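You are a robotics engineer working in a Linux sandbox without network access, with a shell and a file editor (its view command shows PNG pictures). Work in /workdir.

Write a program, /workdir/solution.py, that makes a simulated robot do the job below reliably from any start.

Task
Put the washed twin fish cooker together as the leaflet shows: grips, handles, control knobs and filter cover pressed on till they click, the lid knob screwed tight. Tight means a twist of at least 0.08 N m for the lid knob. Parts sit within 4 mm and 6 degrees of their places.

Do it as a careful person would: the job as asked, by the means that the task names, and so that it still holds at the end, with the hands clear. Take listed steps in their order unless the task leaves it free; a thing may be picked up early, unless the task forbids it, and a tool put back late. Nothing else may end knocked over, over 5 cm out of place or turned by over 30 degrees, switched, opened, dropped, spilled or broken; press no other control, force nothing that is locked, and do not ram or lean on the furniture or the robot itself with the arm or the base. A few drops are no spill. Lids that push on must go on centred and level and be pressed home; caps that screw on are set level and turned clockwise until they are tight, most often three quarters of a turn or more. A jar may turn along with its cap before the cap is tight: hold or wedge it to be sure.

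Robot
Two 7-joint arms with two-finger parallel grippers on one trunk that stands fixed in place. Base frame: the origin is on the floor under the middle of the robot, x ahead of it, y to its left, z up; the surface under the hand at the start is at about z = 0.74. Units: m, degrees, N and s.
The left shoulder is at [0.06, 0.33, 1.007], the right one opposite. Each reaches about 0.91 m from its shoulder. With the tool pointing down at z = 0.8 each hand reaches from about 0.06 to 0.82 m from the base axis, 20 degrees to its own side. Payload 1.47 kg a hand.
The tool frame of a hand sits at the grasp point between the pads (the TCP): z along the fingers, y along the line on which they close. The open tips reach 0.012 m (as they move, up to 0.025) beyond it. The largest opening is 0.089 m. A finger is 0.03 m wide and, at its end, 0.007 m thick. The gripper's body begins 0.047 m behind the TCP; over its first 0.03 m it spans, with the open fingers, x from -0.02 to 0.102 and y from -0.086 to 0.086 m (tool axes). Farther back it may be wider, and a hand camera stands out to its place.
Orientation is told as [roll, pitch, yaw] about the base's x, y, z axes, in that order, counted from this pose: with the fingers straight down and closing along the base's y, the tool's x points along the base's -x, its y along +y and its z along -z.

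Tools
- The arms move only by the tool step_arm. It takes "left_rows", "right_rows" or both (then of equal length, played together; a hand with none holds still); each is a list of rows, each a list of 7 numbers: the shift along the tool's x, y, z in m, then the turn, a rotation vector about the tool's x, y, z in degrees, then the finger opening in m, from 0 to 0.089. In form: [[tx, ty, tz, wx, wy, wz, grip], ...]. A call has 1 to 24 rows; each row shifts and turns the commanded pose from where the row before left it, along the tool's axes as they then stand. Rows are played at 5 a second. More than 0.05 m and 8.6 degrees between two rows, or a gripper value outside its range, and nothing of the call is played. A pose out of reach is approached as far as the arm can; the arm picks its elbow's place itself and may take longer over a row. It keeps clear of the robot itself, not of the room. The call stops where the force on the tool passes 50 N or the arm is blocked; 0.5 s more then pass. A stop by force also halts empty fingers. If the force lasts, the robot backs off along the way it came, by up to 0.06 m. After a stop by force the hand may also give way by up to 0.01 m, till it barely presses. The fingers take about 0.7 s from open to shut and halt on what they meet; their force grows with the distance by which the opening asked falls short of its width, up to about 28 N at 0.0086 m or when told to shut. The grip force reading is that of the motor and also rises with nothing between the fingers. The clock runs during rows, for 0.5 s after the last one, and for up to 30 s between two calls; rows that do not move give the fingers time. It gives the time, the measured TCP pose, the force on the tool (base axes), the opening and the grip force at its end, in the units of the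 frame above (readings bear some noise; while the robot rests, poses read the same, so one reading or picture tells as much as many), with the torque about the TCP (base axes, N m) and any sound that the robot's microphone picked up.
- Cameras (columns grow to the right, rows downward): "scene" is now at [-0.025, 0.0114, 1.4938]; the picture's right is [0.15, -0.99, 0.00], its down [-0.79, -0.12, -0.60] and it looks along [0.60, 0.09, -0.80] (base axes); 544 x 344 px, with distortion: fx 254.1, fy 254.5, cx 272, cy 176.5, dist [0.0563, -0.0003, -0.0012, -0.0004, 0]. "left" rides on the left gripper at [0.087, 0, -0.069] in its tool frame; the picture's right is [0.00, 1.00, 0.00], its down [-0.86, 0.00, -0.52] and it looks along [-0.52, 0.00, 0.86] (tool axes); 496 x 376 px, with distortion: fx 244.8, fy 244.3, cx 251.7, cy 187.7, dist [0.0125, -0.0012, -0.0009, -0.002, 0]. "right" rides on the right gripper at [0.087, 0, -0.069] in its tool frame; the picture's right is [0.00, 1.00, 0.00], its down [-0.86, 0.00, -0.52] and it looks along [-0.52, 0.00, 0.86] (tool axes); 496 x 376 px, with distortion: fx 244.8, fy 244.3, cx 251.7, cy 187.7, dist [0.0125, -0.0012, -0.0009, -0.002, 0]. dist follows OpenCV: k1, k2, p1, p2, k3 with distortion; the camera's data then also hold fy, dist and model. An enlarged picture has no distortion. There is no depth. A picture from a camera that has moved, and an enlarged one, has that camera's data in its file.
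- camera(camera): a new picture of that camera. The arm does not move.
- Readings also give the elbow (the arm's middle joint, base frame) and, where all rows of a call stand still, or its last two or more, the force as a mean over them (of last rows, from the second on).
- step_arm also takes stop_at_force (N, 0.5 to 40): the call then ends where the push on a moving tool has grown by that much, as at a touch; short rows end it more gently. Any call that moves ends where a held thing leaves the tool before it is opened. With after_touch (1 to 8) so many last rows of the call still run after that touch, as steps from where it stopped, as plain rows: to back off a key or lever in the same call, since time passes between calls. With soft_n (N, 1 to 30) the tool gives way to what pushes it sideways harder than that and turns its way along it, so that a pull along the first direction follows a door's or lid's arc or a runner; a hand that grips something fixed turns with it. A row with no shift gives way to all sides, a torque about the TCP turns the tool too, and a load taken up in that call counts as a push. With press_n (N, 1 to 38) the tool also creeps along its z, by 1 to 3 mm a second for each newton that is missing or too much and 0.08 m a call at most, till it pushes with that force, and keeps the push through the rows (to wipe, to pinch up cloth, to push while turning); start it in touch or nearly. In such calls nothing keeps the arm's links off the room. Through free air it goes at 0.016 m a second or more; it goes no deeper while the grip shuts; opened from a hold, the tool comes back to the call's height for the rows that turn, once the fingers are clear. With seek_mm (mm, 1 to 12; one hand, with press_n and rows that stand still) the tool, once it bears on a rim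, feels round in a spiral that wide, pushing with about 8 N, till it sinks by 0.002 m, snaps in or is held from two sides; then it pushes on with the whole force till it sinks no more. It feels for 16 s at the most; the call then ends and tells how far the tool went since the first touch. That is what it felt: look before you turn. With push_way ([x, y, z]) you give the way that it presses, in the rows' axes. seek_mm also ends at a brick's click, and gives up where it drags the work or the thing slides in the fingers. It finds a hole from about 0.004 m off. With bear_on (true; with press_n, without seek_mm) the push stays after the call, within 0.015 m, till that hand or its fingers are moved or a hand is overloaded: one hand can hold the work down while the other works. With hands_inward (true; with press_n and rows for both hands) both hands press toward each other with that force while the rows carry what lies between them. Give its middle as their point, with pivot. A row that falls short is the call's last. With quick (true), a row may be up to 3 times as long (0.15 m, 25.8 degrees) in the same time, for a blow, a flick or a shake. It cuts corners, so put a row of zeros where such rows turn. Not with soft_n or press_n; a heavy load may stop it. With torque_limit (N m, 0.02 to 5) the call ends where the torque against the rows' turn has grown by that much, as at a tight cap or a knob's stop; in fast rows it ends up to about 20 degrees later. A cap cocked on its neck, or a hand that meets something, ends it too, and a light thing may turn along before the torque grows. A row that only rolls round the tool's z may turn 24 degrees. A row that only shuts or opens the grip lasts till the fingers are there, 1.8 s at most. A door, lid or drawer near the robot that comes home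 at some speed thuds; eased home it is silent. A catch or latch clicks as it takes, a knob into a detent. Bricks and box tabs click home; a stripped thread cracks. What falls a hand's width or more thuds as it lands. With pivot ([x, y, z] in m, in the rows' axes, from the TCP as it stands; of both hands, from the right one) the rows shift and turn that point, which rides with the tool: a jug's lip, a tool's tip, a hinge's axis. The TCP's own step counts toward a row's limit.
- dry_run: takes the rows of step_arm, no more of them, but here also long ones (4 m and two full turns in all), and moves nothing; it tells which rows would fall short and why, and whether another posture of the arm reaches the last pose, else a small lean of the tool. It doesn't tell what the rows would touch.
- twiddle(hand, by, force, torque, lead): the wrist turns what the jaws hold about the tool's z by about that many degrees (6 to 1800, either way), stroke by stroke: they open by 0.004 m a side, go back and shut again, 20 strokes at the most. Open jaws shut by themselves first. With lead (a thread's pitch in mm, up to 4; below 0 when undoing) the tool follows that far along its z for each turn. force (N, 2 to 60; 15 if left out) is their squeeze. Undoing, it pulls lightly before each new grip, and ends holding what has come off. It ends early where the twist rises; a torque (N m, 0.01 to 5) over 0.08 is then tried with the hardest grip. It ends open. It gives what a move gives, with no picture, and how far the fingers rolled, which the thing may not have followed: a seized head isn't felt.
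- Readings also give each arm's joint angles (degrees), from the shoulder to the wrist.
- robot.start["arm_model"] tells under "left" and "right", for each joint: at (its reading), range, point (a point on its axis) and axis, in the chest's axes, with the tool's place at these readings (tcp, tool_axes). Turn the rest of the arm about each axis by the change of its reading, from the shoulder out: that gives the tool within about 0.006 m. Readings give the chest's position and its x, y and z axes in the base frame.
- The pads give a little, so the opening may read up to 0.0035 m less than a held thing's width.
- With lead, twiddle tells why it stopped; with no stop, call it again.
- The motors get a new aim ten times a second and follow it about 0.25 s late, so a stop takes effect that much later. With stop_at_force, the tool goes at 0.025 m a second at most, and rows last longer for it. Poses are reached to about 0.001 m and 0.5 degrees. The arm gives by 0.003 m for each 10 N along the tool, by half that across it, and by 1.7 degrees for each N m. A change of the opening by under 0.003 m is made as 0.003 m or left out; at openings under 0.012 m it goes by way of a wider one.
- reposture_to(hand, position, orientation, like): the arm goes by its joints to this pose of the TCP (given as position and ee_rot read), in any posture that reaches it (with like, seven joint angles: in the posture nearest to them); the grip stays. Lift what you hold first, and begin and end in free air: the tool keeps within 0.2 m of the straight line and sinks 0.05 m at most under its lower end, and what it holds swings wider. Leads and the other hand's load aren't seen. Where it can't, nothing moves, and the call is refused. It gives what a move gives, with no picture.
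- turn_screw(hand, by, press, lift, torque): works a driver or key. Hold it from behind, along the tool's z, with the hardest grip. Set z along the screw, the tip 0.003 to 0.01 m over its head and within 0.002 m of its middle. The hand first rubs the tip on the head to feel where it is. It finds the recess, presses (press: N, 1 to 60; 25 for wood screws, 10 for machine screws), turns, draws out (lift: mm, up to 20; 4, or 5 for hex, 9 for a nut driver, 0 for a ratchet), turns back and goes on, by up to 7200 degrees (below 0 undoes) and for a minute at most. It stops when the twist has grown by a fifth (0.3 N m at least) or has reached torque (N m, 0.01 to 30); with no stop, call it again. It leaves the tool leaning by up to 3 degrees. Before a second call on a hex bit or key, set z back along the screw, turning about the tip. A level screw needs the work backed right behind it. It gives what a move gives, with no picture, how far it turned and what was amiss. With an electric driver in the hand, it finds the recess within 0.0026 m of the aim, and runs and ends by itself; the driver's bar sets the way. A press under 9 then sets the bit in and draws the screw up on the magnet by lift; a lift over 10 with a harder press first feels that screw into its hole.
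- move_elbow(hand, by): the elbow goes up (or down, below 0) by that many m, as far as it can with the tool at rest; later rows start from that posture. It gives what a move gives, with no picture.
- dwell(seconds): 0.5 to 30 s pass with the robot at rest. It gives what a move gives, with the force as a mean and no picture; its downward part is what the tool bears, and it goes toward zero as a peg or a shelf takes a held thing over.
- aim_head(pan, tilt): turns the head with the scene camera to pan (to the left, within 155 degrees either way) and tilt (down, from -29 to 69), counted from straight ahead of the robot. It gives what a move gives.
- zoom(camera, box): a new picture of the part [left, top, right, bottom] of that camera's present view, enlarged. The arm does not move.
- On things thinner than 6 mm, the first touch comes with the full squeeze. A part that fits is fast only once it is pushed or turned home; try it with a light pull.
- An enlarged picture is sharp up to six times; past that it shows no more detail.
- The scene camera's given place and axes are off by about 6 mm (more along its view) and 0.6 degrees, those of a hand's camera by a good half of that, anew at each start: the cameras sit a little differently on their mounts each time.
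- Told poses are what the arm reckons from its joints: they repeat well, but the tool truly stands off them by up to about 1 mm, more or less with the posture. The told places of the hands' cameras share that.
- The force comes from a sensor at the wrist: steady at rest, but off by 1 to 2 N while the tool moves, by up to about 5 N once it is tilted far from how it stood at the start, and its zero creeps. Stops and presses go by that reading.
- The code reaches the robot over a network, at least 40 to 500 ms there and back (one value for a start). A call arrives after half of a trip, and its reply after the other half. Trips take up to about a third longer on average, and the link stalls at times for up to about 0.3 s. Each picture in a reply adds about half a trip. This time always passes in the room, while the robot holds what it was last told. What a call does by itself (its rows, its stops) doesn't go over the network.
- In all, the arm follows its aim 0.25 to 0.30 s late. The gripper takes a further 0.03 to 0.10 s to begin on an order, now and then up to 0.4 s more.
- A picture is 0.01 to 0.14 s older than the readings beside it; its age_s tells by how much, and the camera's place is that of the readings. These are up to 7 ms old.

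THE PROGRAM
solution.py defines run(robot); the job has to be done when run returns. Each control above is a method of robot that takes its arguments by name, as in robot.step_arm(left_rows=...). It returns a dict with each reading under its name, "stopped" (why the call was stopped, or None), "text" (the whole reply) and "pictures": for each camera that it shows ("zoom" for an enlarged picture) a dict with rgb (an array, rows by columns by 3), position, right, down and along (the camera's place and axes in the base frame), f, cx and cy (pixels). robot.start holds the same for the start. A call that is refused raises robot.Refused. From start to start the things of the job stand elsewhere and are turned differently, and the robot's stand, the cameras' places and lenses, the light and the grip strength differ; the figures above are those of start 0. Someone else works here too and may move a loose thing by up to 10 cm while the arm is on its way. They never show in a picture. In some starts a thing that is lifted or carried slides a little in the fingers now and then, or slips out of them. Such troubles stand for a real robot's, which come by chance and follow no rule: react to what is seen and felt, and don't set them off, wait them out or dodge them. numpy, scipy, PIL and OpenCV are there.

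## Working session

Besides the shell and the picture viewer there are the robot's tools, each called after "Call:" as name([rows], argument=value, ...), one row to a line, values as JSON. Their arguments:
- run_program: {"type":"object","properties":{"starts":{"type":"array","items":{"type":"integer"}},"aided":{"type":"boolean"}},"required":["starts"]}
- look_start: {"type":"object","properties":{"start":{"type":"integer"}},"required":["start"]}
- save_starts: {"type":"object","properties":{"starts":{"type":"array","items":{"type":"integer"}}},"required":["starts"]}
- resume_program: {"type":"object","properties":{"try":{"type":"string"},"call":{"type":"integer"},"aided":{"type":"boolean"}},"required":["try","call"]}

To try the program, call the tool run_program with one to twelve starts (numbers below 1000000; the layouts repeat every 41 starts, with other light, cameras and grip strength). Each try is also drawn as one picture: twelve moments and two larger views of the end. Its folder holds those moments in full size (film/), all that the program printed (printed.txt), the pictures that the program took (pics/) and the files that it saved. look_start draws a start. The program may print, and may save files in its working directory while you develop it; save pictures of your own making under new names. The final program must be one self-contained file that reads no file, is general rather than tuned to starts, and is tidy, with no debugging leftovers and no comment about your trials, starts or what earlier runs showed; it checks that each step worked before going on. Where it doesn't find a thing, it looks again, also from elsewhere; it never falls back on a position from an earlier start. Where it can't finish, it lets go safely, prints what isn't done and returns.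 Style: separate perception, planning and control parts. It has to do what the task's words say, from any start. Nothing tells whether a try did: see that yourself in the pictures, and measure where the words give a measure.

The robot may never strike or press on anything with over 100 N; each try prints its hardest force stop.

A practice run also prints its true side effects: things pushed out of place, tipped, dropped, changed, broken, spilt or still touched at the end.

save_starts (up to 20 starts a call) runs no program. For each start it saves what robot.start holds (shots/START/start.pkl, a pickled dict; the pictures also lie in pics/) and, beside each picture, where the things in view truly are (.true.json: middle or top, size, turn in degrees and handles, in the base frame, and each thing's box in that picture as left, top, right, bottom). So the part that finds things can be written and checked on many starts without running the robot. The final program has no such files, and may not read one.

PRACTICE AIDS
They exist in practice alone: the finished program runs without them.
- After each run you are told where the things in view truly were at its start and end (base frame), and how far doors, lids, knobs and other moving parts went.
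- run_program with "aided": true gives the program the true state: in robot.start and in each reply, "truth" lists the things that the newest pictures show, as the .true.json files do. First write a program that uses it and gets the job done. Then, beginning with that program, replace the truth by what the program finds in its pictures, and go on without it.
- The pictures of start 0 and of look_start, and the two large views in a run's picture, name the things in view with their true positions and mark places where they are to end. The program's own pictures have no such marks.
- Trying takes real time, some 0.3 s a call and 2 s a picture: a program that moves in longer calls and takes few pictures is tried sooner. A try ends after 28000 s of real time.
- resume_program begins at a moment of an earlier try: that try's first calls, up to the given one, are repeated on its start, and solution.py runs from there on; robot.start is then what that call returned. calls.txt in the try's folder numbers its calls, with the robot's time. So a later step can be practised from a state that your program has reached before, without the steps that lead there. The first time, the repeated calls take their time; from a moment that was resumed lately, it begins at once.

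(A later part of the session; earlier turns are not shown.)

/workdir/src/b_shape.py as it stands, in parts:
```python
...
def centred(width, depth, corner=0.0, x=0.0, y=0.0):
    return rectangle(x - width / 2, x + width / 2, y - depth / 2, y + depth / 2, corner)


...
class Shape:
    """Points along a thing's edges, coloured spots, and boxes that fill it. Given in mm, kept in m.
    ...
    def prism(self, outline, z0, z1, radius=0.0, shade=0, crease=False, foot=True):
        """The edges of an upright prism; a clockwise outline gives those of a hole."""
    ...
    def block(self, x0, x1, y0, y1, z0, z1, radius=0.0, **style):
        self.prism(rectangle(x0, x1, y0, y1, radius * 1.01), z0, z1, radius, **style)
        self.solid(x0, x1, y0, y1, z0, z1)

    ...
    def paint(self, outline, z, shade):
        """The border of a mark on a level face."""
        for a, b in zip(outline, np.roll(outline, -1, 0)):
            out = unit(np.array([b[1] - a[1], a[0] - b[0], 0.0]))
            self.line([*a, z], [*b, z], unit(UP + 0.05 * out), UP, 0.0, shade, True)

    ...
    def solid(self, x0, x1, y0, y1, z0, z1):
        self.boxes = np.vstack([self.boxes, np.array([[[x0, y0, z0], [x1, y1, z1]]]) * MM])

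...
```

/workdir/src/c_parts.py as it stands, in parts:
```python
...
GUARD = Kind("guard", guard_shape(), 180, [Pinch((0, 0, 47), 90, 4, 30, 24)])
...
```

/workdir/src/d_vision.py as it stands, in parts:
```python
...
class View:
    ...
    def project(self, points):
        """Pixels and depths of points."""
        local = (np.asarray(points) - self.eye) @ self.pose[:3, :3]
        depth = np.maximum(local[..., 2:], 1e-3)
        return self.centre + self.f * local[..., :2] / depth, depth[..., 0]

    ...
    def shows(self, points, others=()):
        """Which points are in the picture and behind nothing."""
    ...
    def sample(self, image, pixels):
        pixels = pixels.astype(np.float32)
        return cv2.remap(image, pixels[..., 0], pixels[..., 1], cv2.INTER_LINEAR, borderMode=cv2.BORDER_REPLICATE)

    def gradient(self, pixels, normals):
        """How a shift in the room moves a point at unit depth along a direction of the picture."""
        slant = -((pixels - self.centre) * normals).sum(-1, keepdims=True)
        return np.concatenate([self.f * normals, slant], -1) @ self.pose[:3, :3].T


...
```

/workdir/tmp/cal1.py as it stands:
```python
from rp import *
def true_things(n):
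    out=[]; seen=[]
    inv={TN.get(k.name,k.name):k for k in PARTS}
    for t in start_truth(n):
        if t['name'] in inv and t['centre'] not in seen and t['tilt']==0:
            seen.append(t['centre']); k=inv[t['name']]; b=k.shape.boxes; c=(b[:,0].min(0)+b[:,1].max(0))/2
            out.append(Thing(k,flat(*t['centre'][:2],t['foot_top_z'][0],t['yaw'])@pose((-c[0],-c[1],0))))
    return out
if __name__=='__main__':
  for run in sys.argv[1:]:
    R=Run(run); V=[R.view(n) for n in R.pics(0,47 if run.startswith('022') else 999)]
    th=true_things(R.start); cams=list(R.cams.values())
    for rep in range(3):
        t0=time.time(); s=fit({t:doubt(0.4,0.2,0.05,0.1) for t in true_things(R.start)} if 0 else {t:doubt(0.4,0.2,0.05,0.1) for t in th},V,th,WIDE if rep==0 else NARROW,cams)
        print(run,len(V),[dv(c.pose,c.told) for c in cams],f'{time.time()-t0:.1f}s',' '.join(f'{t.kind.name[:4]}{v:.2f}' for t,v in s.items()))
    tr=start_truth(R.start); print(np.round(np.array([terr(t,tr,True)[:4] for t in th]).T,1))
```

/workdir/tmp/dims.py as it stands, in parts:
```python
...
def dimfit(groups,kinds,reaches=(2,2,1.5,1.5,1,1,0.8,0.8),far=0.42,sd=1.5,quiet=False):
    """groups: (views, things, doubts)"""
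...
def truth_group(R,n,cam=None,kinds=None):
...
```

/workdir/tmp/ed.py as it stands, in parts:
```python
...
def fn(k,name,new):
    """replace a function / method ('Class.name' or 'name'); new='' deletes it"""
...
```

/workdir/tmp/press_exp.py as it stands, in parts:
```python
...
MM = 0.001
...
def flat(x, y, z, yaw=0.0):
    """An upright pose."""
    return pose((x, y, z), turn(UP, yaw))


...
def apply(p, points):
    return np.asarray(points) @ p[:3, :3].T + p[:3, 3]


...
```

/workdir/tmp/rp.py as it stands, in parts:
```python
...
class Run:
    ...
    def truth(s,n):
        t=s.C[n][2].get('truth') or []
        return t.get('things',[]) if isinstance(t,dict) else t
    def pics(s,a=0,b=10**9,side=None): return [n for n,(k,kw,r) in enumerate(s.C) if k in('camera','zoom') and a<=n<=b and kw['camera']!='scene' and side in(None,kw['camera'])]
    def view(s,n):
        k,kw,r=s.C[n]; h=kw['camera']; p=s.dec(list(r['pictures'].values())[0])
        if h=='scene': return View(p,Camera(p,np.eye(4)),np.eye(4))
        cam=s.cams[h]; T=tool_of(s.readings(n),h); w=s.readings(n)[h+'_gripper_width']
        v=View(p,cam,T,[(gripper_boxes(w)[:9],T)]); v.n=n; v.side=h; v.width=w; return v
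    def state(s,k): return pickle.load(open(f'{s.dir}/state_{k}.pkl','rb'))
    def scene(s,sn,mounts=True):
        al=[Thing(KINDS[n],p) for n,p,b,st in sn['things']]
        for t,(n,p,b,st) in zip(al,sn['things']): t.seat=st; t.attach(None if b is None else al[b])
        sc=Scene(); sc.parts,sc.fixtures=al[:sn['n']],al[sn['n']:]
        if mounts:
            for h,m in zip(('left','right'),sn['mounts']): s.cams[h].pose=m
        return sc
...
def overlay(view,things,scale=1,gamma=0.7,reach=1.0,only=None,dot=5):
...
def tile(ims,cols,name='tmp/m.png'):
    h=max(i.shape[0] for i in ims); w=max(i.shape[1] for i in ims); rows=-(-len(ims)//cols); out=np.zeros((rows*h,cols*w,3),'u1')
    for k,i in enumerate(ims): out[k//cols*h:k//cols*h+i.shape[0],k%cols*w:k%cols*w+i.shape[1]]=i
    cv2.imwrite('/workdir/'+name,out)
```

```bash
cd /workdir && cat tmp/rp.py tmp/dims.py tmp/df5.py tmp/ed.py tmp/g4.py; cat devhooks.py
```

```text
"""replay helpers: views of a run by call number, snapshots, overlays"""
import sys,time,json,glob,pickle; sys.path.insert(0,'/workdir'); sys.path.insert(0,'/workdir/tmp')
import dev
exec(dev.source('h'))
KINDS={k.name:k for k in PARTS+[TABLE,WIDE_MAT,NARROW_MAT,LEAFLET,WALL,UNSEEN,STAND]}
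TN={'housing':'fish cooker housing','pot':'enamel oil pot','heater':'heater unit','guard':'element guard','basket':'small fry basket','lid':'fish cooker lid','red knob':'red heat knob','white knob':'white timer knob','handle':'basket handle'}
def tool_of(st,h): return pose(st[h+'_position'],Rotation.from_euler('xyz',st[h+'_ee_rot'],degrees=True).as_matrix())@DOWN
def mmv(v,d=1): return '('+' '.join(f'{x/MM:.{d}f}' for x in v)+')'
def ps(p,d=0): return f"{mmv(p[:3,3],d)}y{yaw_of(p):.{d}f}t{tilt_of(p):.{d}f}"
def dv(a,b,frame=None):
    d=difference(a,b); R=np.eye(3) if frame is None else frame[:3,:3].T
    return mmv(R@d[:3])+'['+' '.join(f'{x:.1f}' for x in np.degrees(R@d[3:]))+']'
def start_truth(n):
    out=[]
    for f in sorted(glob.glob(f'/workdir/shots/{n%41}/pics/*.true.json')): out+=json.load(open(f))['things']
    return out
def terr(th,truth,num=False):
    c=[t for t in truth if t['name']==TN.get(th.kind.name,th.kind.name)]
    if not c: return None if num else ''
    b=th.boxes; m=apply(th.pose,(b[:,0].min(0)+b[:,1].max(0))/2)
    t=min(c,key=lambda t:np.linalg.norm(m-t['centre']))
    if num: return np.r_[(m-t['centre'])/MM,wrapped(yaw_of(th.pose)-t['yaw'],max(th.kind.period,1)),tilt_of(th.pose)-t['tilt']]
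    return f"ERR{mmv(m-t['centre'],1)}y{wrapped(yaw_of(th.pose)-t['yaw'],max(th.kind.period,1)):.1f}t{tilt_of(th.pose):.0f}/{t['tilt']}"
class Run:
    def __init__(s,run,origin=None):
        s.dir=dev.folder(run); s.C=dev.calls(run,False); s.start=int(s.dir.split('start')[-1].split('_')[0])
        st=(dev.calls(origin,False) if origin else s.C)[0][2]; P={k:s.dec(p) for k,p in st['pictures'].items()}
        s.cams={h:Camera(P[h],tool_of(st,h)) for h in('left','right')}; s.first=P; s.looks=[]
        for c in s.cams.values(): c.told=c.pose
        try:
            with open(s.dir+'/looks.pkl','rb') as f:
                while True: s.looks.append(pickle.load(f))
        except (EOFError,FileNotFoundError): pass
    def dec(s,p): return {**p,'rgb':cv2.imdecode(p['png'],1)}
    def readings(s,n):
        while 'left_position' not in s.C[n][2]: n-=1
        return s.C[n][2]
    def truth(s,n):
        t=s.C[n][2].get('truth') or []
        return t.get('things',[]) if isinstance(t,dict) else t
    def pics(s,a=0,b=10**9,side=None): return [n for n,(k,kw,r) in enumerate(s.C) if k in('camera','zoom') and a<=n<=b and kw['camera']!='scene' and side in(None,kw['camera'])]
    def view(s,n):
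        k,kw,r=s.C[n]; h=kw['camera']; p=s.dec(list(r['pictures'].values())[0])
        if h=='scene': return View(p,Camera(p,np.eye(4)),np.eye(4))
        cam=s.cams[h]; T=tool_of(s.readings(n),h); w=s.readings(n)[h+'_gripper_width']
        v=View(p,cam,T,[(gripper_boxes(w)[:9],T)]); v.n=n; v.side=h; v.width=w; return v
    def state(s,k): return pickle.load(open(f'{s.dir}/state_{k}.pkl','rb'))
    def scene(s,sn,mounts=True):
        al=[Thing(KINDS[n],p) for n,p,b,st in sn['things']]
        for t,(n,p,b,st) in zip(al,sn['things']): t.seat=st; t.attach(None if b is None else al[b])
        sc=Scene(); sc.parts,sc.fixtures=al[:sn['n']],al[sn['n']:]
        if mounts:
            for h,m in zip(('left','right'),sn['mounts']): s.cams[h].pose=m
        return sc
    def look(s,n): return [l for l in s.looks if l[1]<=n][-1]
def overlay(view,things,scale=1,gamma=0.7,reach=1.0,only=None,dot=5):
    im=((view.rgb[...,::-1]/255.)**gamma*255).astype('u1')
    if scale!=1: im=cv2.resize(im,None,fx=scale,fy=scale,interpolation=cv2.INTER_CUBIC)
    im=np.ascontiguousarray(im)
    for t in only or things:
        e=Edges(t,view,things)
        if len(e.local)<1: continue
        pts,g,o,tr=e.measure(reach*MM)
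        for p,k in zip(view.project(pts)[0],tr):
            q=(p+0.5)*scale-0.5; cv2.circle(im,(int(q[0]*8),int(q[1]*8)),dot,(0,255,0) if k>0.3 else (0,0,255),-1,cv2.LINE_AA,3)
    return im
def tile(ims,cols,name='tmp/m.png'):
    h=max(i.shape[0] for i in ims); w=max(i.shape[1] for i in ims); rows=-(-len(ims)//cols); out=np.zeros((rows*h,cols*w,3),'u1')
    for k,i in enumerate(ims): out[k//cols*h:k//cols*h+i.shape[0],k%cols*w:k%cols*w+i.shape[1]]=i
    cv2.imwrite('/workdir/'+name,out)
"""fits the float literals (>=2, tied by value) of the shape functions in src/c_parts.py"""
from cal1 import *
import rp,re as _re
SRC=open('/workdir/src/c_parts.py').read()
FN={FINGERS:('fingers_shape',''),HOUSING:('housing_shape',''),POT:('pot_shape',''),HEATER:('heater_shape',''),LID:('lid_shape',''),GUARD:('guard_shape',''),BASKET:('basket_shape',''),HANDLE:('handle_shape',''),GRIP:('grip_shape',''),COVER:('cover_shape',''),CUP:('cup_shape',''),GREASE_FILTER:('filter_shape','LIGHT'),CHARCOAL_FILTER:('filter_shape','DARK'),RED_KNOB:('knob_shape','RED'),WHITE_KNOB:('knob_shape','LIGHT'),LID_KNOB:('lid_knob_shape','')}
LIT=_re.compile(r'(?<!slot - )(?<![\w.])(\d+\.\d+)')
def text(fn): return _re.search(rf'def {fn}\(.*?return s\n',SRC,_re.S).group(0)
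def params(fn): return [x for x in dict.fromkeys(LIT.findall(text(fn))) if float(x)>=2]
def build(kind,val):
    fn,arg=FN[kind]; ns=dict(vars(rp)); exec(LIT.sub(lambda m:repr(float(val.get((fn,m.group(1)),m.group(1)))),text(fn)),ns); return eval(f'{fn}({arg})',ns)
def shot_views(run,idx=None):
    S=pickle.load(open(f'/workdir/runs/{run}/shots.pkl','rb')); cams={}; V=[]
    for i,c in enumerate(S):
        h=c['cam']
        if h not in cams:
            cams[h]=Camera(c,tool_of(c['st'],h)); cams[h].told=cams[h].pose; cams[h].told[:3,3]=(0.08655,0,-0.0691)
        if idx is None or i in idx:
            T=camera_pose(c)@inverse(cams[h].told); v=View(c,cams[h],T,[(gripper_boxes(c['st'][h+'_gripper_width'])[:9],T)]); v.n=i; v.truth=c['truth']; V.append(v)
    return V,cams
class IdxEdges(Edges):
    def __init__(s,thing,view,others):
        sh=thing.kind.shape; full=sh.rows; sh.rows=np.c_[full,np.arange(len(full))]; place=thing.pose
        rows,points,across,shades=showing_edges(sh,apply(inverse(place),view.eye)); sh.rows=full
        keep=view.shows(apply(place,points),[o for o in others if o is not thing])
        s.thing,s.view=thing,view; s.local,s.along,s.across,s.shades=points[keep],rows[keep,3:6],across[keep],shades[keep]; s.idx=rows[keep,15].astype(int)
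def dimfit(groups,kinds,reaches=(2,2,1.5,1.5,1,1,0.8,0.8),far=0.42,sd=1.5,quiet=False):
    """groups: (views, things, doubts)"""
    P=[(fn,p) for fn in dict.fromkeys(FN[k][0] for k in kinds) for p in params(fn)]; p0=np.array([float(p) for _,p in P])
    doubts={t:d for g in groups for t,d in g[2].items()}; cams=list(dict.fromkeys(v.camera for g in groups for v in g[0]))
    spots={}; 
    for g in groups:
        for v in g[0]: v.spot=spots.setdefault((id(v.camera),*np.round(v.carrier[:3,3]/0.002)),None) or spots.__setitem__((id(v.camera),*np.round(v.carrier[:3,3]/0.002)),v) or v
    vs=list(dict.fromkeys(v.spot for g in groups for v in g[0]))
    un=[*doubts,*cams,*vs]; col={u:np.arange(6*i,6*i+6) for i,u in enumerate(un)}; n0=6*len(un)
    prior=block_diag(*doubts.values(),*[doubt(3,3,0.4,0.4)]*len(cams),*[doubt(0.35,0.35,0.05,0.05)]*len(vs),np.eye(len(P))/sd**2)
    st={t:t.pose for t in doubts}; x=np.zeros(len(prior))
    for c in cams: x[col[c]]=difference(c.pose,c.told)
    for reach in reaches:
        val=dict(zip(P,p0+x[n0:])); der={}
        for k in kinds:
            k.shape=build(k,val); ix=[i for i,p in enumerate(P) if p[0]==FN[k][0]]; D=[]
            for i in ix:
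                r=build(k,val|{P[i]:val[P[i]]+1e-4}).rows
                D.append((r-k.shape.rows)[:,[0,1,2,12]]/1e-4 if r.shape==k.shape.rows.shape else np.zeros((len(k.shape.rows),4)))
            der[k]=(np.array(ix,int)+n0,np.array(D).reshape(len(ix),len(k.shape.rows),4))
        H=prior.copy(); b=-prior@x; stats={}
        for views,things,ds in groups:
            for v in views:
                v.place(x[col[v.spot]])
                for t in things:
                    be=t.borne_by(ds)
                    if not be or np.linalg.norm(t.middle-v.eye)>far: continue
                    e=IdxEdges(t,v,things)
                    if len(e.local)<5: continue
                    pts,g,o,tr=e.measure(reach*MM); Jv=-np.c_[g,np.cross(pts-v.eye,g)]
                    J=[np.c_[g,np.cross(pts-be.pose[:3,3],g)],Jv,(Jv.reshape(-1,3)@v.carrier[:3,:3]).reshape(-1,6)]; ix=[col[be],col[v.spot],col[v.camera]]
                    if t.kind in der:
                        gl=g@t.pose[:3,:3]; gl=np.c_[gl,(gl*e.across).sum(1)]; J.append((der[t.kind][1][:,e.idx]*gl).sum(2).T); ix.append(der[t.kind][0])
                    J=np.hstack(J); ix=np.concatenate(ix); w=tr*(0.4 if v.whole else 1)
                    H[np.ix_(ix,ix)]+=J.T@(J*w[:,None]); b[ix]+=J.T@(w*o); stats.setdefault(t.kind.name,[]).append(tr)
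        x+=np.linalg.solve(H,b)
        for t in doubts: t.pose=nudged(st[t],x[col[t]])
        for c in cams: c.pose=nudged(c.told,x[col[c]])
    for g in groups:
        for v in g[0]: v.place(x[col[v.spot]])
    err=np.sqrt(np.diag(np.linalg.inv(H)))[n0:]; val=dict(zip(P,p0+x[n0:]))
    for k in kinds: k.shape=build(k,val)
    for fn in dict.fromkeys(f for f,_ in P): print(fn,' '.join(f"{p[1]}>{val[p]:.1f}{'?'*int(min(e/0.3,3))}" for p,e in zip(P,err) if p[0]==fn))
    print([dv(c.pose,c.told) for c in cams]); print({k[:6]:round(np.concatenate(v).mean(),2).item() for k,v in stats.items()})
    return val
def write(val):
    s=open('/workdir/src/c_parts.py').read()
    for fn in dict.fromkeys(f for f,_ in val):
        old=text(fn); new=LIT.sub(lambda m:f'{val[fn,m.group(1)]:.1f}' if (fn,m.group(1)) in val else m.group(1),old); assert old in s; s=s.replace(old,new)
    open('/workdir/src/c_parts.py','w').write(s)
def on_floor(th): return {t:doubt(1.5,0.1,0.03,0.7) for t in th}
def from_truth(T):
    inv={TN.get(k.name,k.name):k for k in PARTS}; out=[]
    for t in (T['things'] if isinstance(T,dict) else T):
        if t['name'] in inv and t['tilt']==0:
            k=inv[t['name']]; b=k.shape.boxes; c=(b[:,0].min(0)+b[:,1].max(0))/2
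            out.append(Thing(k,flat(*t['centre'][:2],t['foot_top_z'][0],t['yaw'])@pose((-c[0],-c[1],0))))
    return out
def truth_group(R,n,cam=None,kinds=None):
    sn=([l for l in R.looks if any(v[0]==n for v in l[2])] or [R.look(n)])[-1][3]; S=R.scene(sn,False); v=R.view(n); ds={}
    if cam: v.camera=cam; v.place()
    for t in S.parts: t.attach(None)
    for t in S.parts:
        c=[x for x in R.truth(n) if x['name']==TN.get(t.kind.name,t.kind.name)]
        if not c: continue
        b=t.boxes; m=(b[:,0].min(0)+b[:,1].max(0))/2; x=min(c,key=lambda x:np.linalg.norm(apply(t.pose,m)-x['centre']))
        if x['tilt']==0 and np.linalg.norm(apply(t.pose,m)-x['centre'])<0.012 and (kinds is None or t.kind in kinds):
            t.pose=flat(*x['centre'][:2],x['foot_top_z'][0],x['yaw'])@pose((-m[0],-m[1],0)); ds[t]=doubt(0.6,0.1 if x['foot_top_z'][0]<0.749 else 0.4,0.03 if x['foot_top_z'][0]<0.749 else 0.3,0.3)
    return [v],S.parts,ds
from dims import *
G=[]
for run,last in (('024_start0',160),('024_start4',190),('023',150)):
    R=Run(run); R.scene(R.state(1)); c=R.cams['left']
    for n in R.pics(15,last,'left'):
        if not any(v[0]==n for l in R.looks for v in l[2]): continue
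        g=truth_group(R,n,kinds=[HOUSING])
        if g[2] and np.linalg.norm(list(g[2])[0].middle-g[0][0].eye)<0.42 and g[0][0].shows(list(g[2])[0].corners).mean()>0.2:
            g[0][0].R=R; G.append(g)
print(len(G))
val=dimfit(G,[HOUSING],(3,3,2,2,1.5,1.5,1,1,0.8,0.8),sd=2.0); pickle.dump(val,open('val.pkl','wb'))
ims=[overlay(g[0][0],g[1],1.3,only=list(g[2]),dot=7) for g in G[2::len(G)//6][:6]]
tile(ims,3)
import re,os
os.chdir('/workdir/src')
F={f[0]:f for f in os.listdir('.') if f.endswith('.py')}
def sub(k,old,new):
    s=open(F[k]).read(); assert s.count(old)==1,(k,s.count(old),old); open(F[k],'w').write(s.replace(old,new))
def fn(k,name,new):
    """replace a function / method ('Class.name' or 'name'); new='' deletes it"""
    s=open(F[k]).read(); start=0; ind=''
    if '.' in name:
        c,name=name.split('.'); start=re.search(rf'^class {c}\b',s,re.M).start(); ind='    '
    m=re.compile(rf'^{ind}(@[^\n]*\n{ind})?(def|class) {name}\b.*?(?=^{ind}\S|^\S|\Z)',re.S|re.M).search(s,start); assert m,(k,name)
    old=m.group(0); tail=old[len(old.rstrip('\n')):]
    open(F[k],'w').write(s[:m.start()]+(new.strip('\n')+tail if new else '')+s[m.end():])
from rp import *
ims=[]
R=Run('027_start4')
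for n in (303,328):
    l=[l for l in R.looks if l[1]==n and 'load' in l[0]][0]; S=R.scene(l[3]); v=R.view(n); g=S.all(GUARD)[0]
    ims.append(overlay(v,S.parts,1.3,only=[g],dot=7))
    if n==328:
        g.pose=raised(g.pose,0.008); ims.append(overlay(v,S.parts,1.3,only=[g],dot=7))
R=Run('027_start1'); S=R.scene(R.state(0)); k=S.all(WHITE_KNOB)[0]
V=[R.view(n) for n in R.pics(0,36,'left')]
true=Thing(WHITE_KNOB,flat(.234,.783,.746))
for t in (k,true):
    v=best_views(t,V,1)[0]; print(v.n,v.whole); ims.append(overlay(v,S.parts,1.3,only=[k],dot=7))
ims.append(overlay(R.view(281),S.parts,1.3,only=[k],dot=7))
tile(ims,3)
import sys,time,pickle,traceback; sys.path.insert(0,'/workdir')
import dev
KINDS={k.name:k for k in PARTS+[TABLE,WIDE_MAT,NARROW_MAT,LEAFLET,WALL,UNSEEN,STAND]}
TN={'housing':'fish cooker housing','pot':'enamel oil pot','heater':'heater unit','guard':'element guard','basket':'small fry basket','lid':'fish cooker lid','red knob':'red heat knob','white knob':'white timer knob','handle':'basket handle'}
class D: rec=None; crew=None; fitter=None; log=None; looks=None; truth=[]; t0=time.time()
def T(*a):
    D.log.write(f"{D.rec._n-1:4d} {D.crew.link.readings.get('clock',0) if D.crew else 0:5.0f} "+' '.join(str(x) for x in a)+'\n'); D.log.flush()
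def mmv(v,d=1): return '('+' '.join(f'{x/MM:.{d}f}' for x in v)+')'
def ps(p): return f"{mmv(p[:3,3],0)}y{yaw_of(p):.0f}t{tilt_of(p):.0f}"
def dv(a,b,frame=None):
    d=difference(a,b); R=np.eye(3) if frame is None else frame[:3,:3].T
    return mmv(R@d[:3])+'['+' '.join(f'{x:.1f}' for x in np.degrees(R@d[3:]))+']'
def terr(th):
    c=[t for t in D.truth if t['name']==TN.get(th.kind.name,th.kind.name)]
    if not c: return ''
    b=th.boxes; m=apply(th.pose,(b[:,0].min(0)+b[:,1].max(0))/2)
    t=min(c,key=lambda t:np.linalg.norm(m-t['centre']))
    return f"ERR{mmv(m-t['centre'],0)}y{wrapped(yaw_of(th.pose)-t['yaw'],max(th.kind.period,1)):.0f}t{tilt_of(th.pose):.0f}/{t['tilt']}"
def snap():
    c=D.crew; al=c.scene.parts+c.scene.fixtures
    return dict(things=[(t.kind.name,t.pose,al.index(t.base) if isinstance(t.base,Thing) else None,t.seat) for t in al],n=len(c.scene.parts),
        mounts=[h.camera.pose for h in (c.left,c.right)],told=D.told,open=[h.opening for h in (c.left,c.right)],mounted=[al.index(t) for t in D.fitter.mounted] if D.fitter else [])
def keep(tag,views): pickle.dump((tag,D.rec._n-1,[(getattr(v,'n',0),getattr(v,'side','scene'),getattr(v,'width',0)) for v in views],snap()),D.looks); D.looks.flush()
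def hook(cls,name):
    def deco(f):
        old=getattr(cls,name); setattr(cls,name,lambda self,*a,**k:f(old,self,*a,**k))
    return deco
@hook(Link,'picture')
def _(old,self,*a):
    p=old(self,*a); t=D.rec.last.get('truth') or []; D.truth=t.get('things',[]) if isinstance(t,dict) else t; return p
@hook(Link,'call')
def _(old,self,tool,**k):
    if len(D.setbacks)>int(OPTS.get('cap',9)) or time.time()-D.t0>int(OPTS.get('secs',3000)): raise KeyError('dev cap')
    r=old(self,tool,**k)
    ex=[l[:150] for l in r['text'].split('\n') if not l.startswith(('left_','right_','chest','head','clock','stops so','left joints','right joints'))]
    h=D.crew.right if 'right_rows' in k or k.get('hand')=='right' else D.crew.left
    o={a:b for a,b in k.items() if a in('press_n','seek_mm','by')}
    if ex or o: T('   >',tool,o or '',mmv(h.pose[:3,3]),'F',h.read('wrist_force').tolist(),'w',round(h.width/MM,1),ex)
    return r
@hook(Hand,'look')
def _(old,self,*a):
    v=old(self,*a); v.n=D.rec._n-1; v.side=self.side; v.width=self.width; return v
@hook(Scene,'measure')
def _(old,self,thing,views,*a):
    b=thing.pose; s=old(self,thing,views,*a); T('  measure',thing.kind.name,f'{s:.2f}',ps(thing.pose),dv(thing.pose,b),terr(thing)); keep('measure '+thing.kind.name,views); return s
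@hook(Scene,'sight')
def _(old,self,kind,*a,**k):
    t=time.time(); r=old(self,kind,*a,**k); T('  sight',kind.name,f'{r[1]:.2f}',r[0] and ps(r[0].pose),f'{time.time()-t:.1f}s'); return r
@hook(Scene,'gauge')
def _(old,self,t,views):
    b=t.pose; s=old(self,t,views); par=t.base if isinstance(t.base,Thing) else self.all(HOUSING)[0]
    T('  gauge',f"{t.kind.name} {s:.2f} {dv(t.pose,b)}{terr(t)}",*(['seat',dv(t.pose,par.pose@t.seat,par.pose)] if t.seat is not None else [])); keep('gauge '+t.kind.name,views); return s
@hook(Scene,'gauge_load')
def _(old,self,hand,views):
    t=hand.load; b=t.pose; r=old(self,hand,views); T('  load',f'{r:.2f}',dv(t.pose,b,hand.pose),terr(t)); keep('load '+t.kind.name,views); return r
@hook(Planner,'transfer')
def _(old,self,thing,*a):
    t=time.time(); p=old(self,thing,*a); u=thing.pose@p.grasp.hold
    T(' plan',p.hand.side,'FINAL' if p.final else 'pass' if p.taken_by else 'stage','hold',ps(p.grasp.hold),'tilt',round(180-tilt_of(u)),f'open {p.opening/MM:.0f}/{p.grasp.width/MM:.0f}','to',ps(p.place),f'{time.time()-t:.1f}s'); return p
@hook(Fitter,'lower')
def _(old,self,hand,thing,step,base,*a):
    r=old(self,hand,thing,step,base,*a); T('  landed',r,dv(thing.pose,base.pose@thing.seat,base.pose)); return r
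@hook(Hand,'hold')
def _(old,self,thing):
    old(self,thing)
    if thing: T('  gripped',f'{self.width/MM:.1f}',self.read('finger_force'),self.read('wrist_force').tolist())
@hook(Lookout,'calibrate')
def _(old,self,views):
    old(self,views)
    for h,t in zip(self.crew.planner.hands,D.told): T(' mount',h.side,dv(h.camera.pose,t))
@hook(Fitter,'mount')
def _(old,self,step):
    k=len(self.mounted); D.fitter=self
    if k>=int(OPTS.get('upto',99)): raise Setback('dev stop')
    T('STEP',k,step.part.name,f'real {time.time()-D.t0:.0f}s'); pickle.dump(snap(),open(f'state_{k}.pkl','wb')); old(self,step)
def _init(self,*a):
    Exception.__init__(self,*a); T('SETBACK',str(a[0])[:200]); D.setbacks.append(f'{len(D.fitter.mounted) if D.fitter else -1}:{str(a[0])[:50]}')
Setback.__init__=_init
@hook(Crew,'__init__')
def _(old,self,robot):
    if 'resume' in OPTS:
        now=robot.start; robot.start=dev.calls(OPTS.get('origin',OPTS['resume']))[0][2]
    old(self,robot); D.crew=self; D.told=[h.camera.pose for h in (self.left,self.right)]
    if 'resume' in OPTS:
        s=pickle.load(open(dev.folder(OPTS['resume'])+f"/state_{OPTS['step']}.pkl",'rb')); D.state=s
        self.link.readings=now if 'left_position' in now else robot.dwell(seconds=0.5)
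        al=[Thing(KINDS[n],p) for n,p,b,st in s['things']]
        for t,(n,p,b,st) in zip(al,s['things']): t.seat=st; t.attach(None if b is None else al[b])
        self.scene.parts,self.scene.fixtures=al[:s['n']],al[s['n']:]; D.mounted=[al[i] for i in s['mounted']]
        for h,m,o in zip((self.left,self.right),s['mounts'],s['open']): h.camera.pose=m; h.opening=o
if 'resume' in OPTS:
    Lookout.survey=lambda self:None
    @hook(Fitter,'__init__')
    def _(old,self,*a): old(self,*a); self.mounted=D.mounted
    @hook(Fitter,'mount')
    def _(old,self,step):
        if [s is step for s in STEPS].index(True)>=int(OPTS['step']): old(self,step)
_run=run
def run(robot):
    D.rec=dev.Recorder(robot); D.log=open('trace.txt','w'); D.looks=open('looks.pkl','wb'); D.setbacks=[]; D.t0=time.time(); D.crew=D.fitter=None
    try: _run(D.rec)
    except Exception: T(traceback.format_exc()); print(traceback.format_exc()[-200:])
    T('END',f'real {time.time()-D.t0:.0f}s'); print(f'real {time.time()-D.t0:.0f}s',D.setbacks[:8])
    pickle.dump(snap(),open('state_end.pkl','wb'))
```

```bash
cd /workdir/tmp && cat > g5.py <<'E'
from rp import *
R=Run('027_start4')
print([(n,R.C[n][0],R.C[n][1]['camera']) for n in R.pics(288,345)])
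ims=[]
for n in R.pics(288,335)[:8]:
    v=R.view(n); im=((v.rgb[...,::-1]/255.)**0.7*255).astype('u1'); ims.append(cv2.resize(im,None,fx=1.0,fy=1.0,interpolation=cv2.INTER_CUBIC))
    print(n,[ (t['centre'],t['size'],t['yaw'],t['foot_top_z']) for t in R.truth(n) if t['name']=='element guard'])
tile(ims,4)
E
python g5.py
```

```text
[(288, 'zoom', 'left'), (294, 'camera', 'right'), (295, 'zoom', 'right'), (303, 'camera', 'right'), (317, 'camera', 'left'), (318, 'zoom', 'left'), (328, 'camera', 'left'), (333, 'camera', 'left'), (339, 'camera', 'left')]
288 [([0.491, -0.369, 0.778], [0.2, 0.14, 0.06], -16.0, [0.748, 0.808])]
294 [([0.491, -0.369, 0.778], [0.2, 0.14, 0.06], -16.0, [0.748, 0.808])]
295 [([0.491, -0.369, 0.778], [0.2, 0.14, 0.06], -16.0, [0.748, 0.808])]
303 [([0.451, -0.249, 0.798], [0.2, 0.14, 0.06], 0.0, [0.768, 0.828])]
317 [([0.45, -0.25, 0.778], [0.2, 0.14, 0.06], 0.0, [0.748, 0.808])]
318 [([0.45, -0.25, 0.778], [0.2, 0.14, 0.06], 0.0, [0.748, 0.808])]
328 [([0.5, 0.216, 0.936], [0.2, 0.14, 0.06], 165.0, [0.905, 0.966])]
333 [([0.5, 0.217, 0.839], [0.2, 0.14, 0.06], 165.0, [0.808, 0.87])]
```

View /workdir/tmp/m.png

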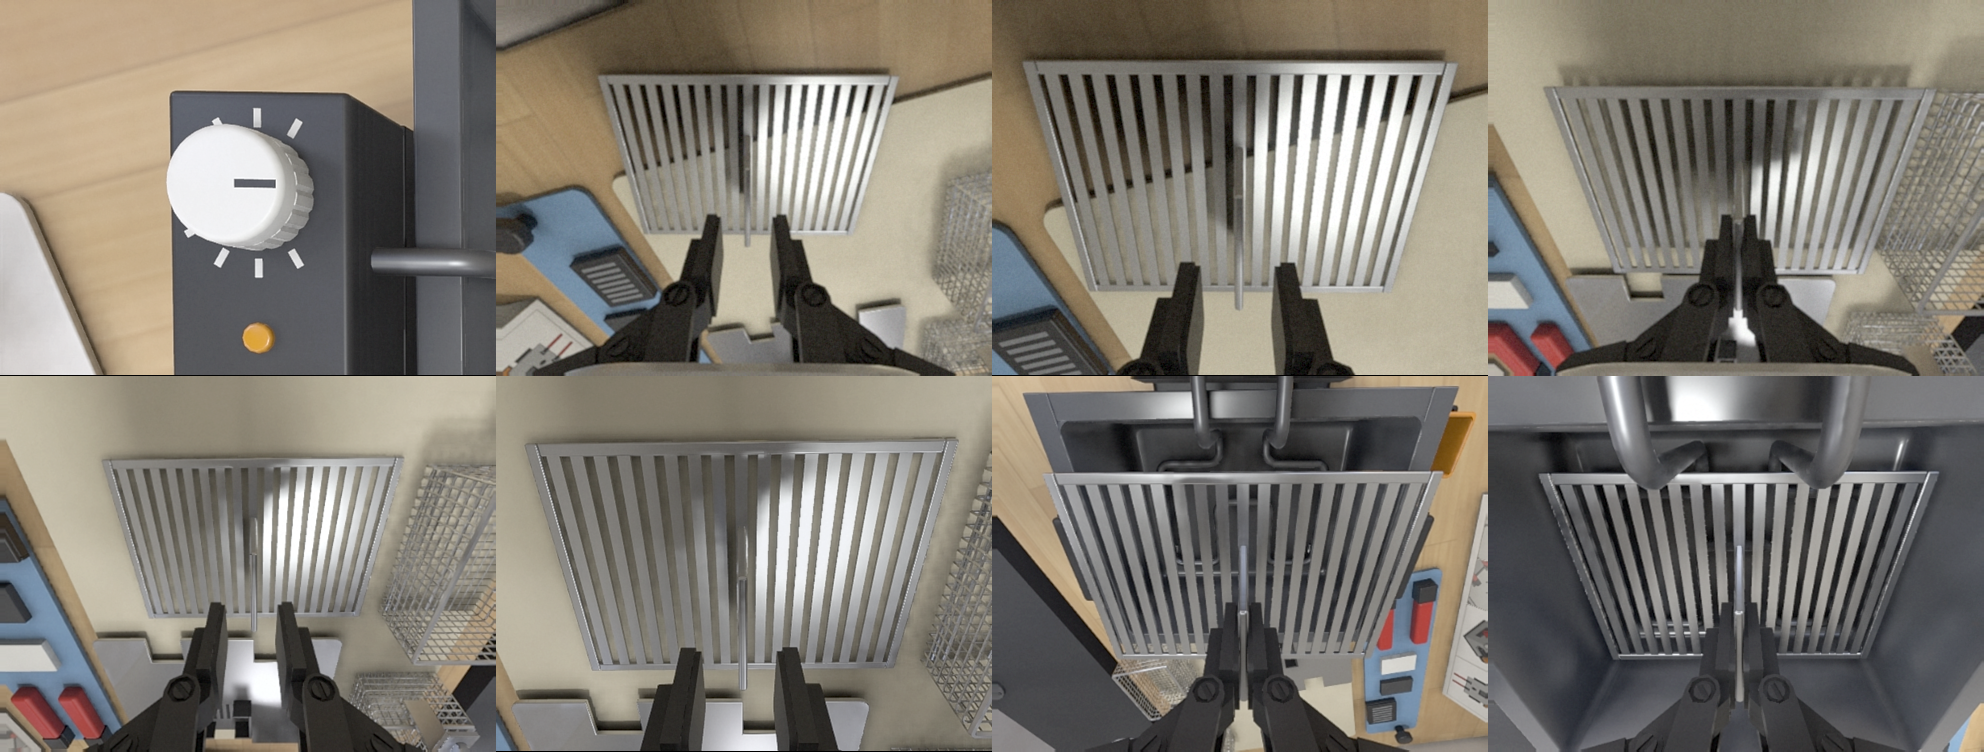

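```bash
cd /workdir/tmp && cat > g6.py <<'E'
from rp import *
R=Run('027_start4'); R.scene(R.state(7))
ims=[]
for n,z in ((318,4),(317,4),(333,4),(295,4)):
    v=R.view(n); t=[t for t in R.truth(n) if t['name']=='element guard'][0]
    P=flat(*t['centre'][:2],t['foot_top_z'][0]+(0.0005 if n==333 else 0),t['yaw'])
    s=4
    xs,ys=np.meshgrid(np.arange(-110*s,110*s)/s,np.arange(-80*s,80*s)/s)
    pix=v.project(apply(P,np.dstack([xs,ys,xs*0+z])*MM))[0]
    im=v.sample(v.rgb,pix); g=im.astype(float).mean(2)
    for y0 in (-40,40):
        prof=g[(y0+80-8)*s:(y0+80+8)*s].mean(0); d=np.gradient(cv2.GaussianBlur(prof[None],(0,0),1.5)[0]); a=abs(d)
        pk=[i for i in range(2,len(a)-2) if a[i]>=a[i-1] and a[i]>a[i+1] and a[i]>0.8]
        print(n,y0,' '.join(f"{i/s-110:.1f}{'+' if d[i]>0 else '-'}" for i in pk))
    ims.append(((im[...,::-1]/255.)**0.7*255).astype('u1'))
tile(ims,2)
E
python g6.py
```

```text
318 -40 -109.0+ -107.0+ -105.0+ -100.2- -98.8- -97.5+ -94.0+ -93.0- -91.5+ -89.5+ -83.5- -82.2+ -78.8+ -74.0+ -72.5- -71.2+ -70.0+ -67.8+ -63.0+ -61.8- -60.2+ -56.8+ -50.8- -49.2+ -48.5+ -46.0+ -39.8- -38.5+ -35.0+ -29.0- -27.0+ -24.2+ -18.0- -16.5+ -13.2+ -11.0- -9.5- -7.2- -3.5- -2.2+ 3.8- 8.2+ 14.2- 18.0- 19.2+ 25.2- 27.8- 30.2+ 36.2- 41.0+ 47.2- 52.0+ 58.0- 62.8+ 69.0- 73.8+ 79.8- 83.0- 84.5+ 90.8- 93.8+ 95.0- 98.5- 99.5+ 101.2+ 102.8+
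318 40 -104.2+ -99.0- -97.8+ -94.5+ -93.0- -90.0+ -84.0- -82.5+ -79.2+ -73.0- -71.8+ -68.2+ -62.2- -61.0+ -57.2+ -51.2- -50.0+ -46.5+ -40.5- -39.0+ -37.8+ -35.5+ -29.5- -28.0+ -24.8+ -18.8- -16.0+ -13.8+ -7.8- -6.0+ -3.0- -1.8+ 0.5- 1.8- 2.8+ 3.8- 8.0+ 14.0- 19.0+ 25.0- 28.8- 30.0+ 35.8- 39.8- 41.0+ 50.5- 51.8+ 57.5- 61.2- 62.5+ 68.5- 72.2- 73.5+ 79.5- 83.0- 84.2+ 90.2- 92.0- 93.2+ 94.5- 97.8- 99.0+ 101.0+
317 -40 -108.5+ -105.8+ -99.0- -97.5+ -94.2+ -93.0- -89.5+ -85.2+ -83.5- -82.0+ -78.8+ -74.5+ -72.5- -71.0+ -67.8+ -63.8+ -61.8- -60.0+ -57.0+ -50.8- -49.0+ -46.0+ -39.8- -35.0+ -28.8- -24.2+ -18.0- -16.0+ -13.5+ -10.5- -7.2- 3.8- 8.5+ 14.5- 19.2+ 21.5- 25.5- 30.2+ 36.5- 41.2+ 47.2- 52.0+ 58.2- 61.0- 63.0+ 69.0- 72.0- 73.8+ 80.0- 83.0- 84.8+ 90.8- 93.8+ 95.2- 99.8+ 102.0+
317 40 -99.2- -97.8+ -93.2- -90.0+ -84.2- -82.5+ -79.2+ -73.2- -71.5+ -68.2+ -62.2- -60.5+ -57.2+ -51.2- -46.5+ -40.5- -35.5+ -29.5- -24.8+ -18.5- -13.8+ -7.8- -3.2- -1.8+ 1.5- 8.0+ 14.2- 19.0+ 25.0- 30.0+ 36.0- 41.2+ 47.0- 50.5- 52.0+ 57.8- 61.2- 63.0+ 68.8- 72.0- 73.8+ 79.5- 82.8- 84.5+ 90.5- 93.5+ 95.2- 97.5- 99.2+
333 -40 -103.8- -100.0+ -95.5+ -94.2- -91.5+ -85.2- -83.8- -80.5+ -75.8+ -74.2- -69.5+ -63.2- -58.5+ -52.2- -47.5+ -41.2- -39.2+ -36.5+ -30.0- -25.5+ -22.2- -19.2- -14.5+ -8.0- -3.5+ -1.2+ 0.2- 2.8- 7.5+ 9.2- 13.8- 18.5+ 24.8- 29.5+ 35.8- 40.5+ 46.8- 50.0- 51.5+ 53.2- 57.8- 62.5+ 68.8- 73.5+ 79.8- 83.0+ 84.5+ 90.8- 93.5+ 95.0- 98.2+ 99.5- 102.0+
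333 40 -103.2- -99.0+ -94.8+ -93.2- -90.8+ -84.5- -79.8+ -77.2- -73.5- -72.0+ -68.8+ -66.0- -62.8- -61.2+ -58.0+ -55.0- -51.8- -47.0+ -44.0- -41.0- -36.2+ -33.0- -30.2- -25.5+ -23.8- -19.0- -15.2+ -6.5- -1.8+ 1.5- 3.8- 6.8+ 15.5- 18.5+ 23.8+ 28.0- 29.5+ 31.8+ 33.5+ 35.5- 39.2- 40.8+ 42.8+ 46.2- 49.8- 51.5+ 53.8+ 57.2- 60.8- 62.2+ 64.8+ 68.0- 71.2- 73.0+ 76.2+ 79.0- 83.5+ 89.8- 92.2+ 94.0- 98.2- 104.0+
295 -40 -101.8- -99.5- -98.2+ -95.2+ -93.8- -90.2+ -87.5+ -85.8+ -84.0- -82.2+ -79.5+ -73.2- -71.2+ -68.8+ -62.2- -60.2+ -57.8+ -51.2- -47.0+ -40.5- -36.0+ -29.5- -25.2+ -18.8- -14.2+ -12.2- -10.5- -7.8- -5.8+ -3.2+ -1.5- 0.0- 3.0- 7.5+ 13.8- 15.8+ 18.2+ 24.8- 29.2+ 35.5- 40.0+ 46.5- 51.0+ 57.5- 61.8+ 68.2- 72.8+ 79.2- 83.8+ 90.2- 92.8+ 94.2- 98.5- 102.2+
295 40 -102.0- -100.2- -98.8+ -94.0- -90.8+ -84.5- -82.8+ -79.8+ -73.5- -71.8+ -69.0+ -62.8- -61.0+ -58.0+ -51.8- -50.2+ -47.2+ -41.0- -39.2+ -36.5+ -34.8- -30.0- -28.2+ -25.5+ -22.2+ -19.2- -17.8+ -14.5+ -8.5- -6.8+ -3.2- -2.0+ -0.5- 1.2- 3.0+ 7.5+ 13.2- 15.0+ 18.5+ 24.2- 27.0- 29.5+ 36.8+ 38.8- 40.2+ 46.0- 49.8- 51.2+ 57.2- 60.8- 62.0+ 69.2- 71.5- 73.0+ 80.0- 82.2- 83.8+ 89.8- 92.5+ 94.0- 98.2+ 106.8-
```

View /workdir/tmp/m.png

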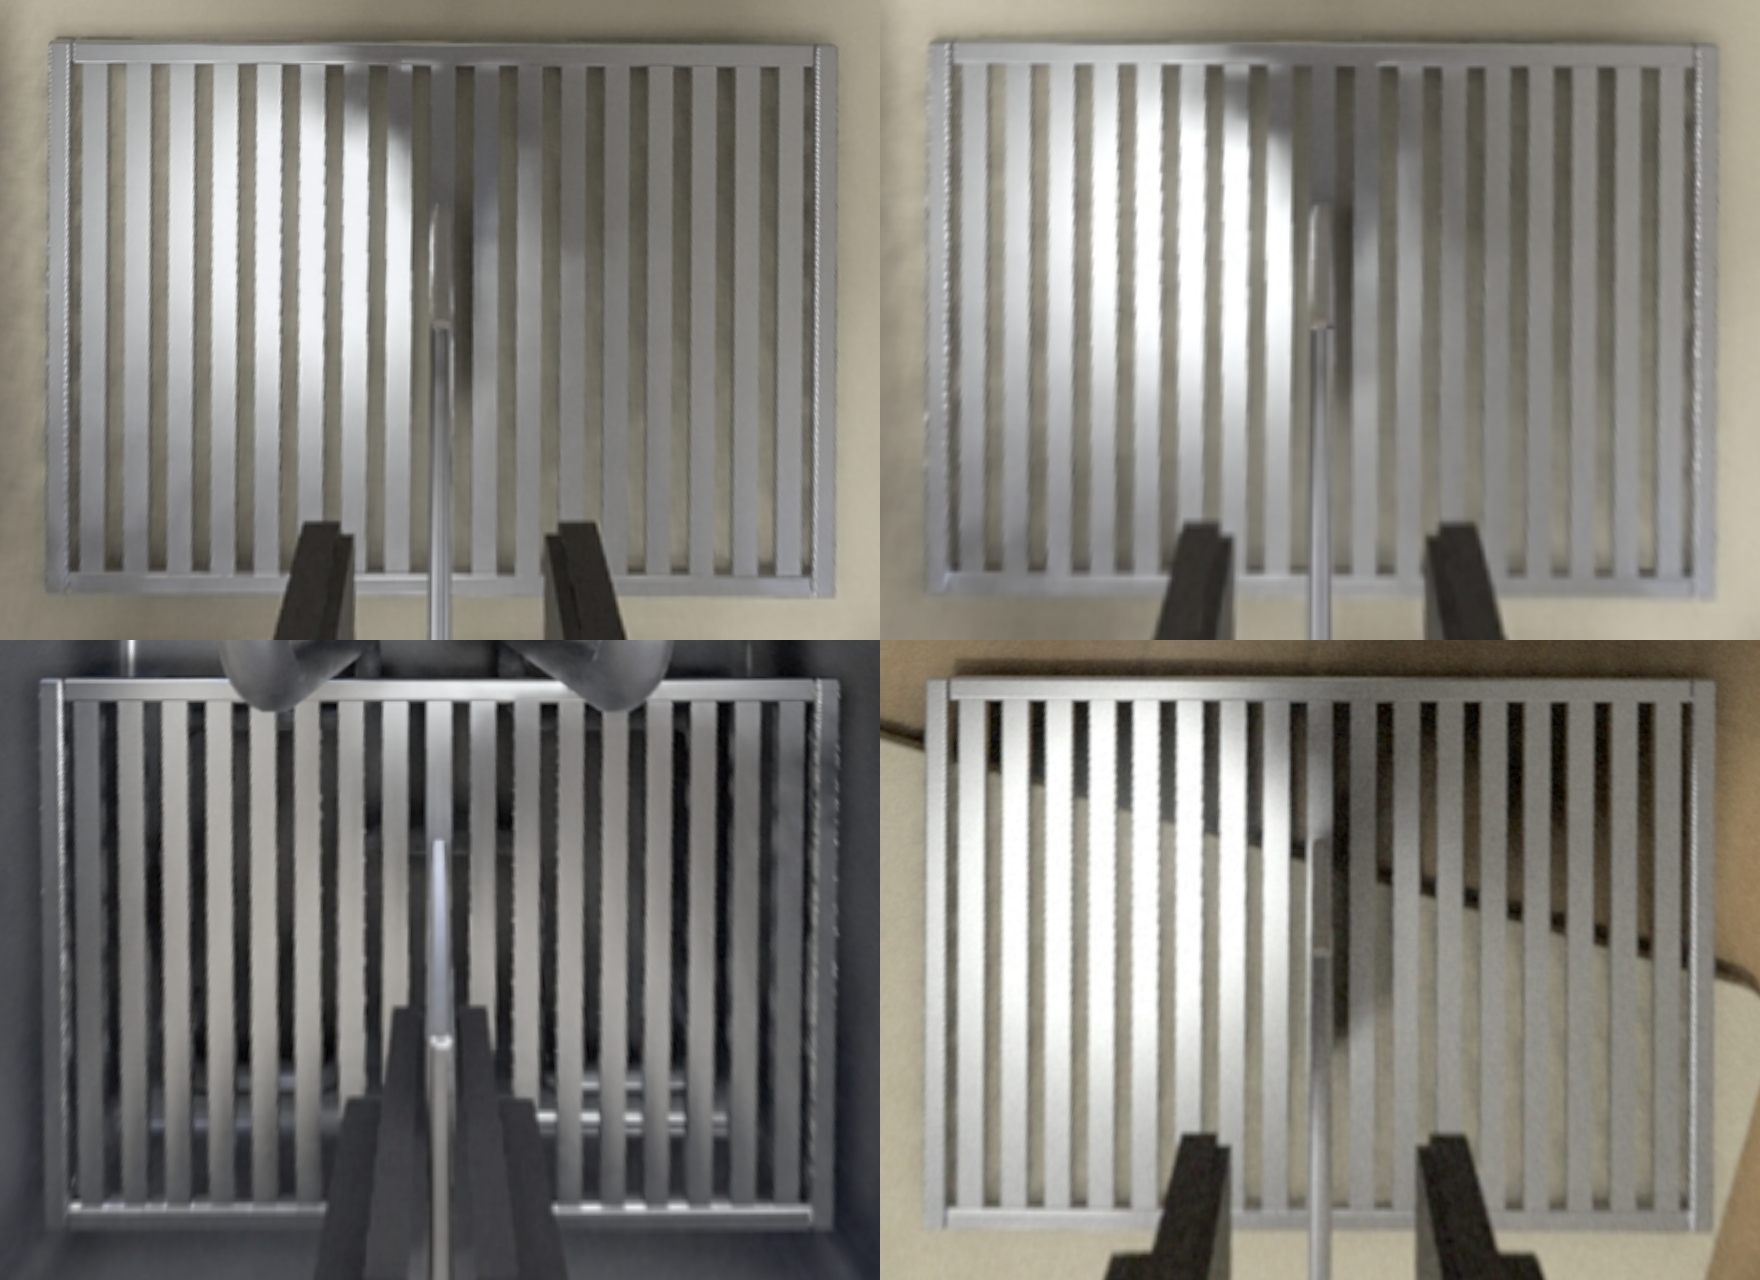

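```bash
cd /workdir/tmp && cat > e4.py <<'E'
from ed import *
fn('c','guard_shape','''
def guard_shape():
    s = Shape(4)
    s.prism(centred(200.0, 140.0), 0, 3.0, 0.5)
    s.prism(centred(190.0, 130.0)[::-1], 0, 3.0, foot=False)
    s.solid(-100, 100, -70, 70, 0, 1)
    for slat in range(-8, 9):
        s.paint(centred(6.0, 130.0, 0, slat * 11.0), 2.2, 0)
    s.block(-2.0, 2.0, -30.0, 30.0, 3, 60.0, 1, foot=False)
    return s
''')
E
python e4.py; cat > df6.py <<'E'
from dims import *
G=[]
for run,ns in (('027_start4',(294,295,303,317,318,328,333)),('024_start0',range(327,412))):
    R=Run(run); R.scene(R.state(1))
    for n in R.pics(min(ns),max(ns)):
        if not any(v[0]==n for l in R.looks for v in l[2]): continue
        g=truth_group(R,n,kinds=[GUARD])
        if g[2] and np.linalg.norm(list(g[2])[0].middle-g[0][0].eye)<0.3 and g[0][0].shows(list(g[2])[0].corners).mean()>0.2:
            G.append(g)
print(len(G))
val=dimfit(G,[GUARD],(2,2,1.5,1.5,1,1,0.8,0.8),sd=1.0); pickle.dump(val,open('val.pkl','wb'))
ims=[overlay(g[0][0],g[1],1.3,only=list(g[2]),dot=7) for g in G[::max(1,len(G)//6)][:6]]
tile(ims,3)
E
python df6.py
```

```text
12
guard_shape 200.0>198.9?? 140.0>138.7? 3.0>3.2? 190.0>190.0??? 130.0>129.6? 6.0>6.4 11.0>11.1 2.2>1.6? 2.0>1.9 30.0>29.8?? 60.0>59.6??
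['(2.1 1.1 -6.6)[0.3 0.2 0.0]', '(6.4 0.3 -1.8)[-0.1 0.7 0.4]', '(1.5 -0.7 0.6)[-0.5 0.3 0.1]', '(-0.1 -1.6 4.9)[-0.1 0.1 -0.0]']
{'guard': 0.800000011920929}
```

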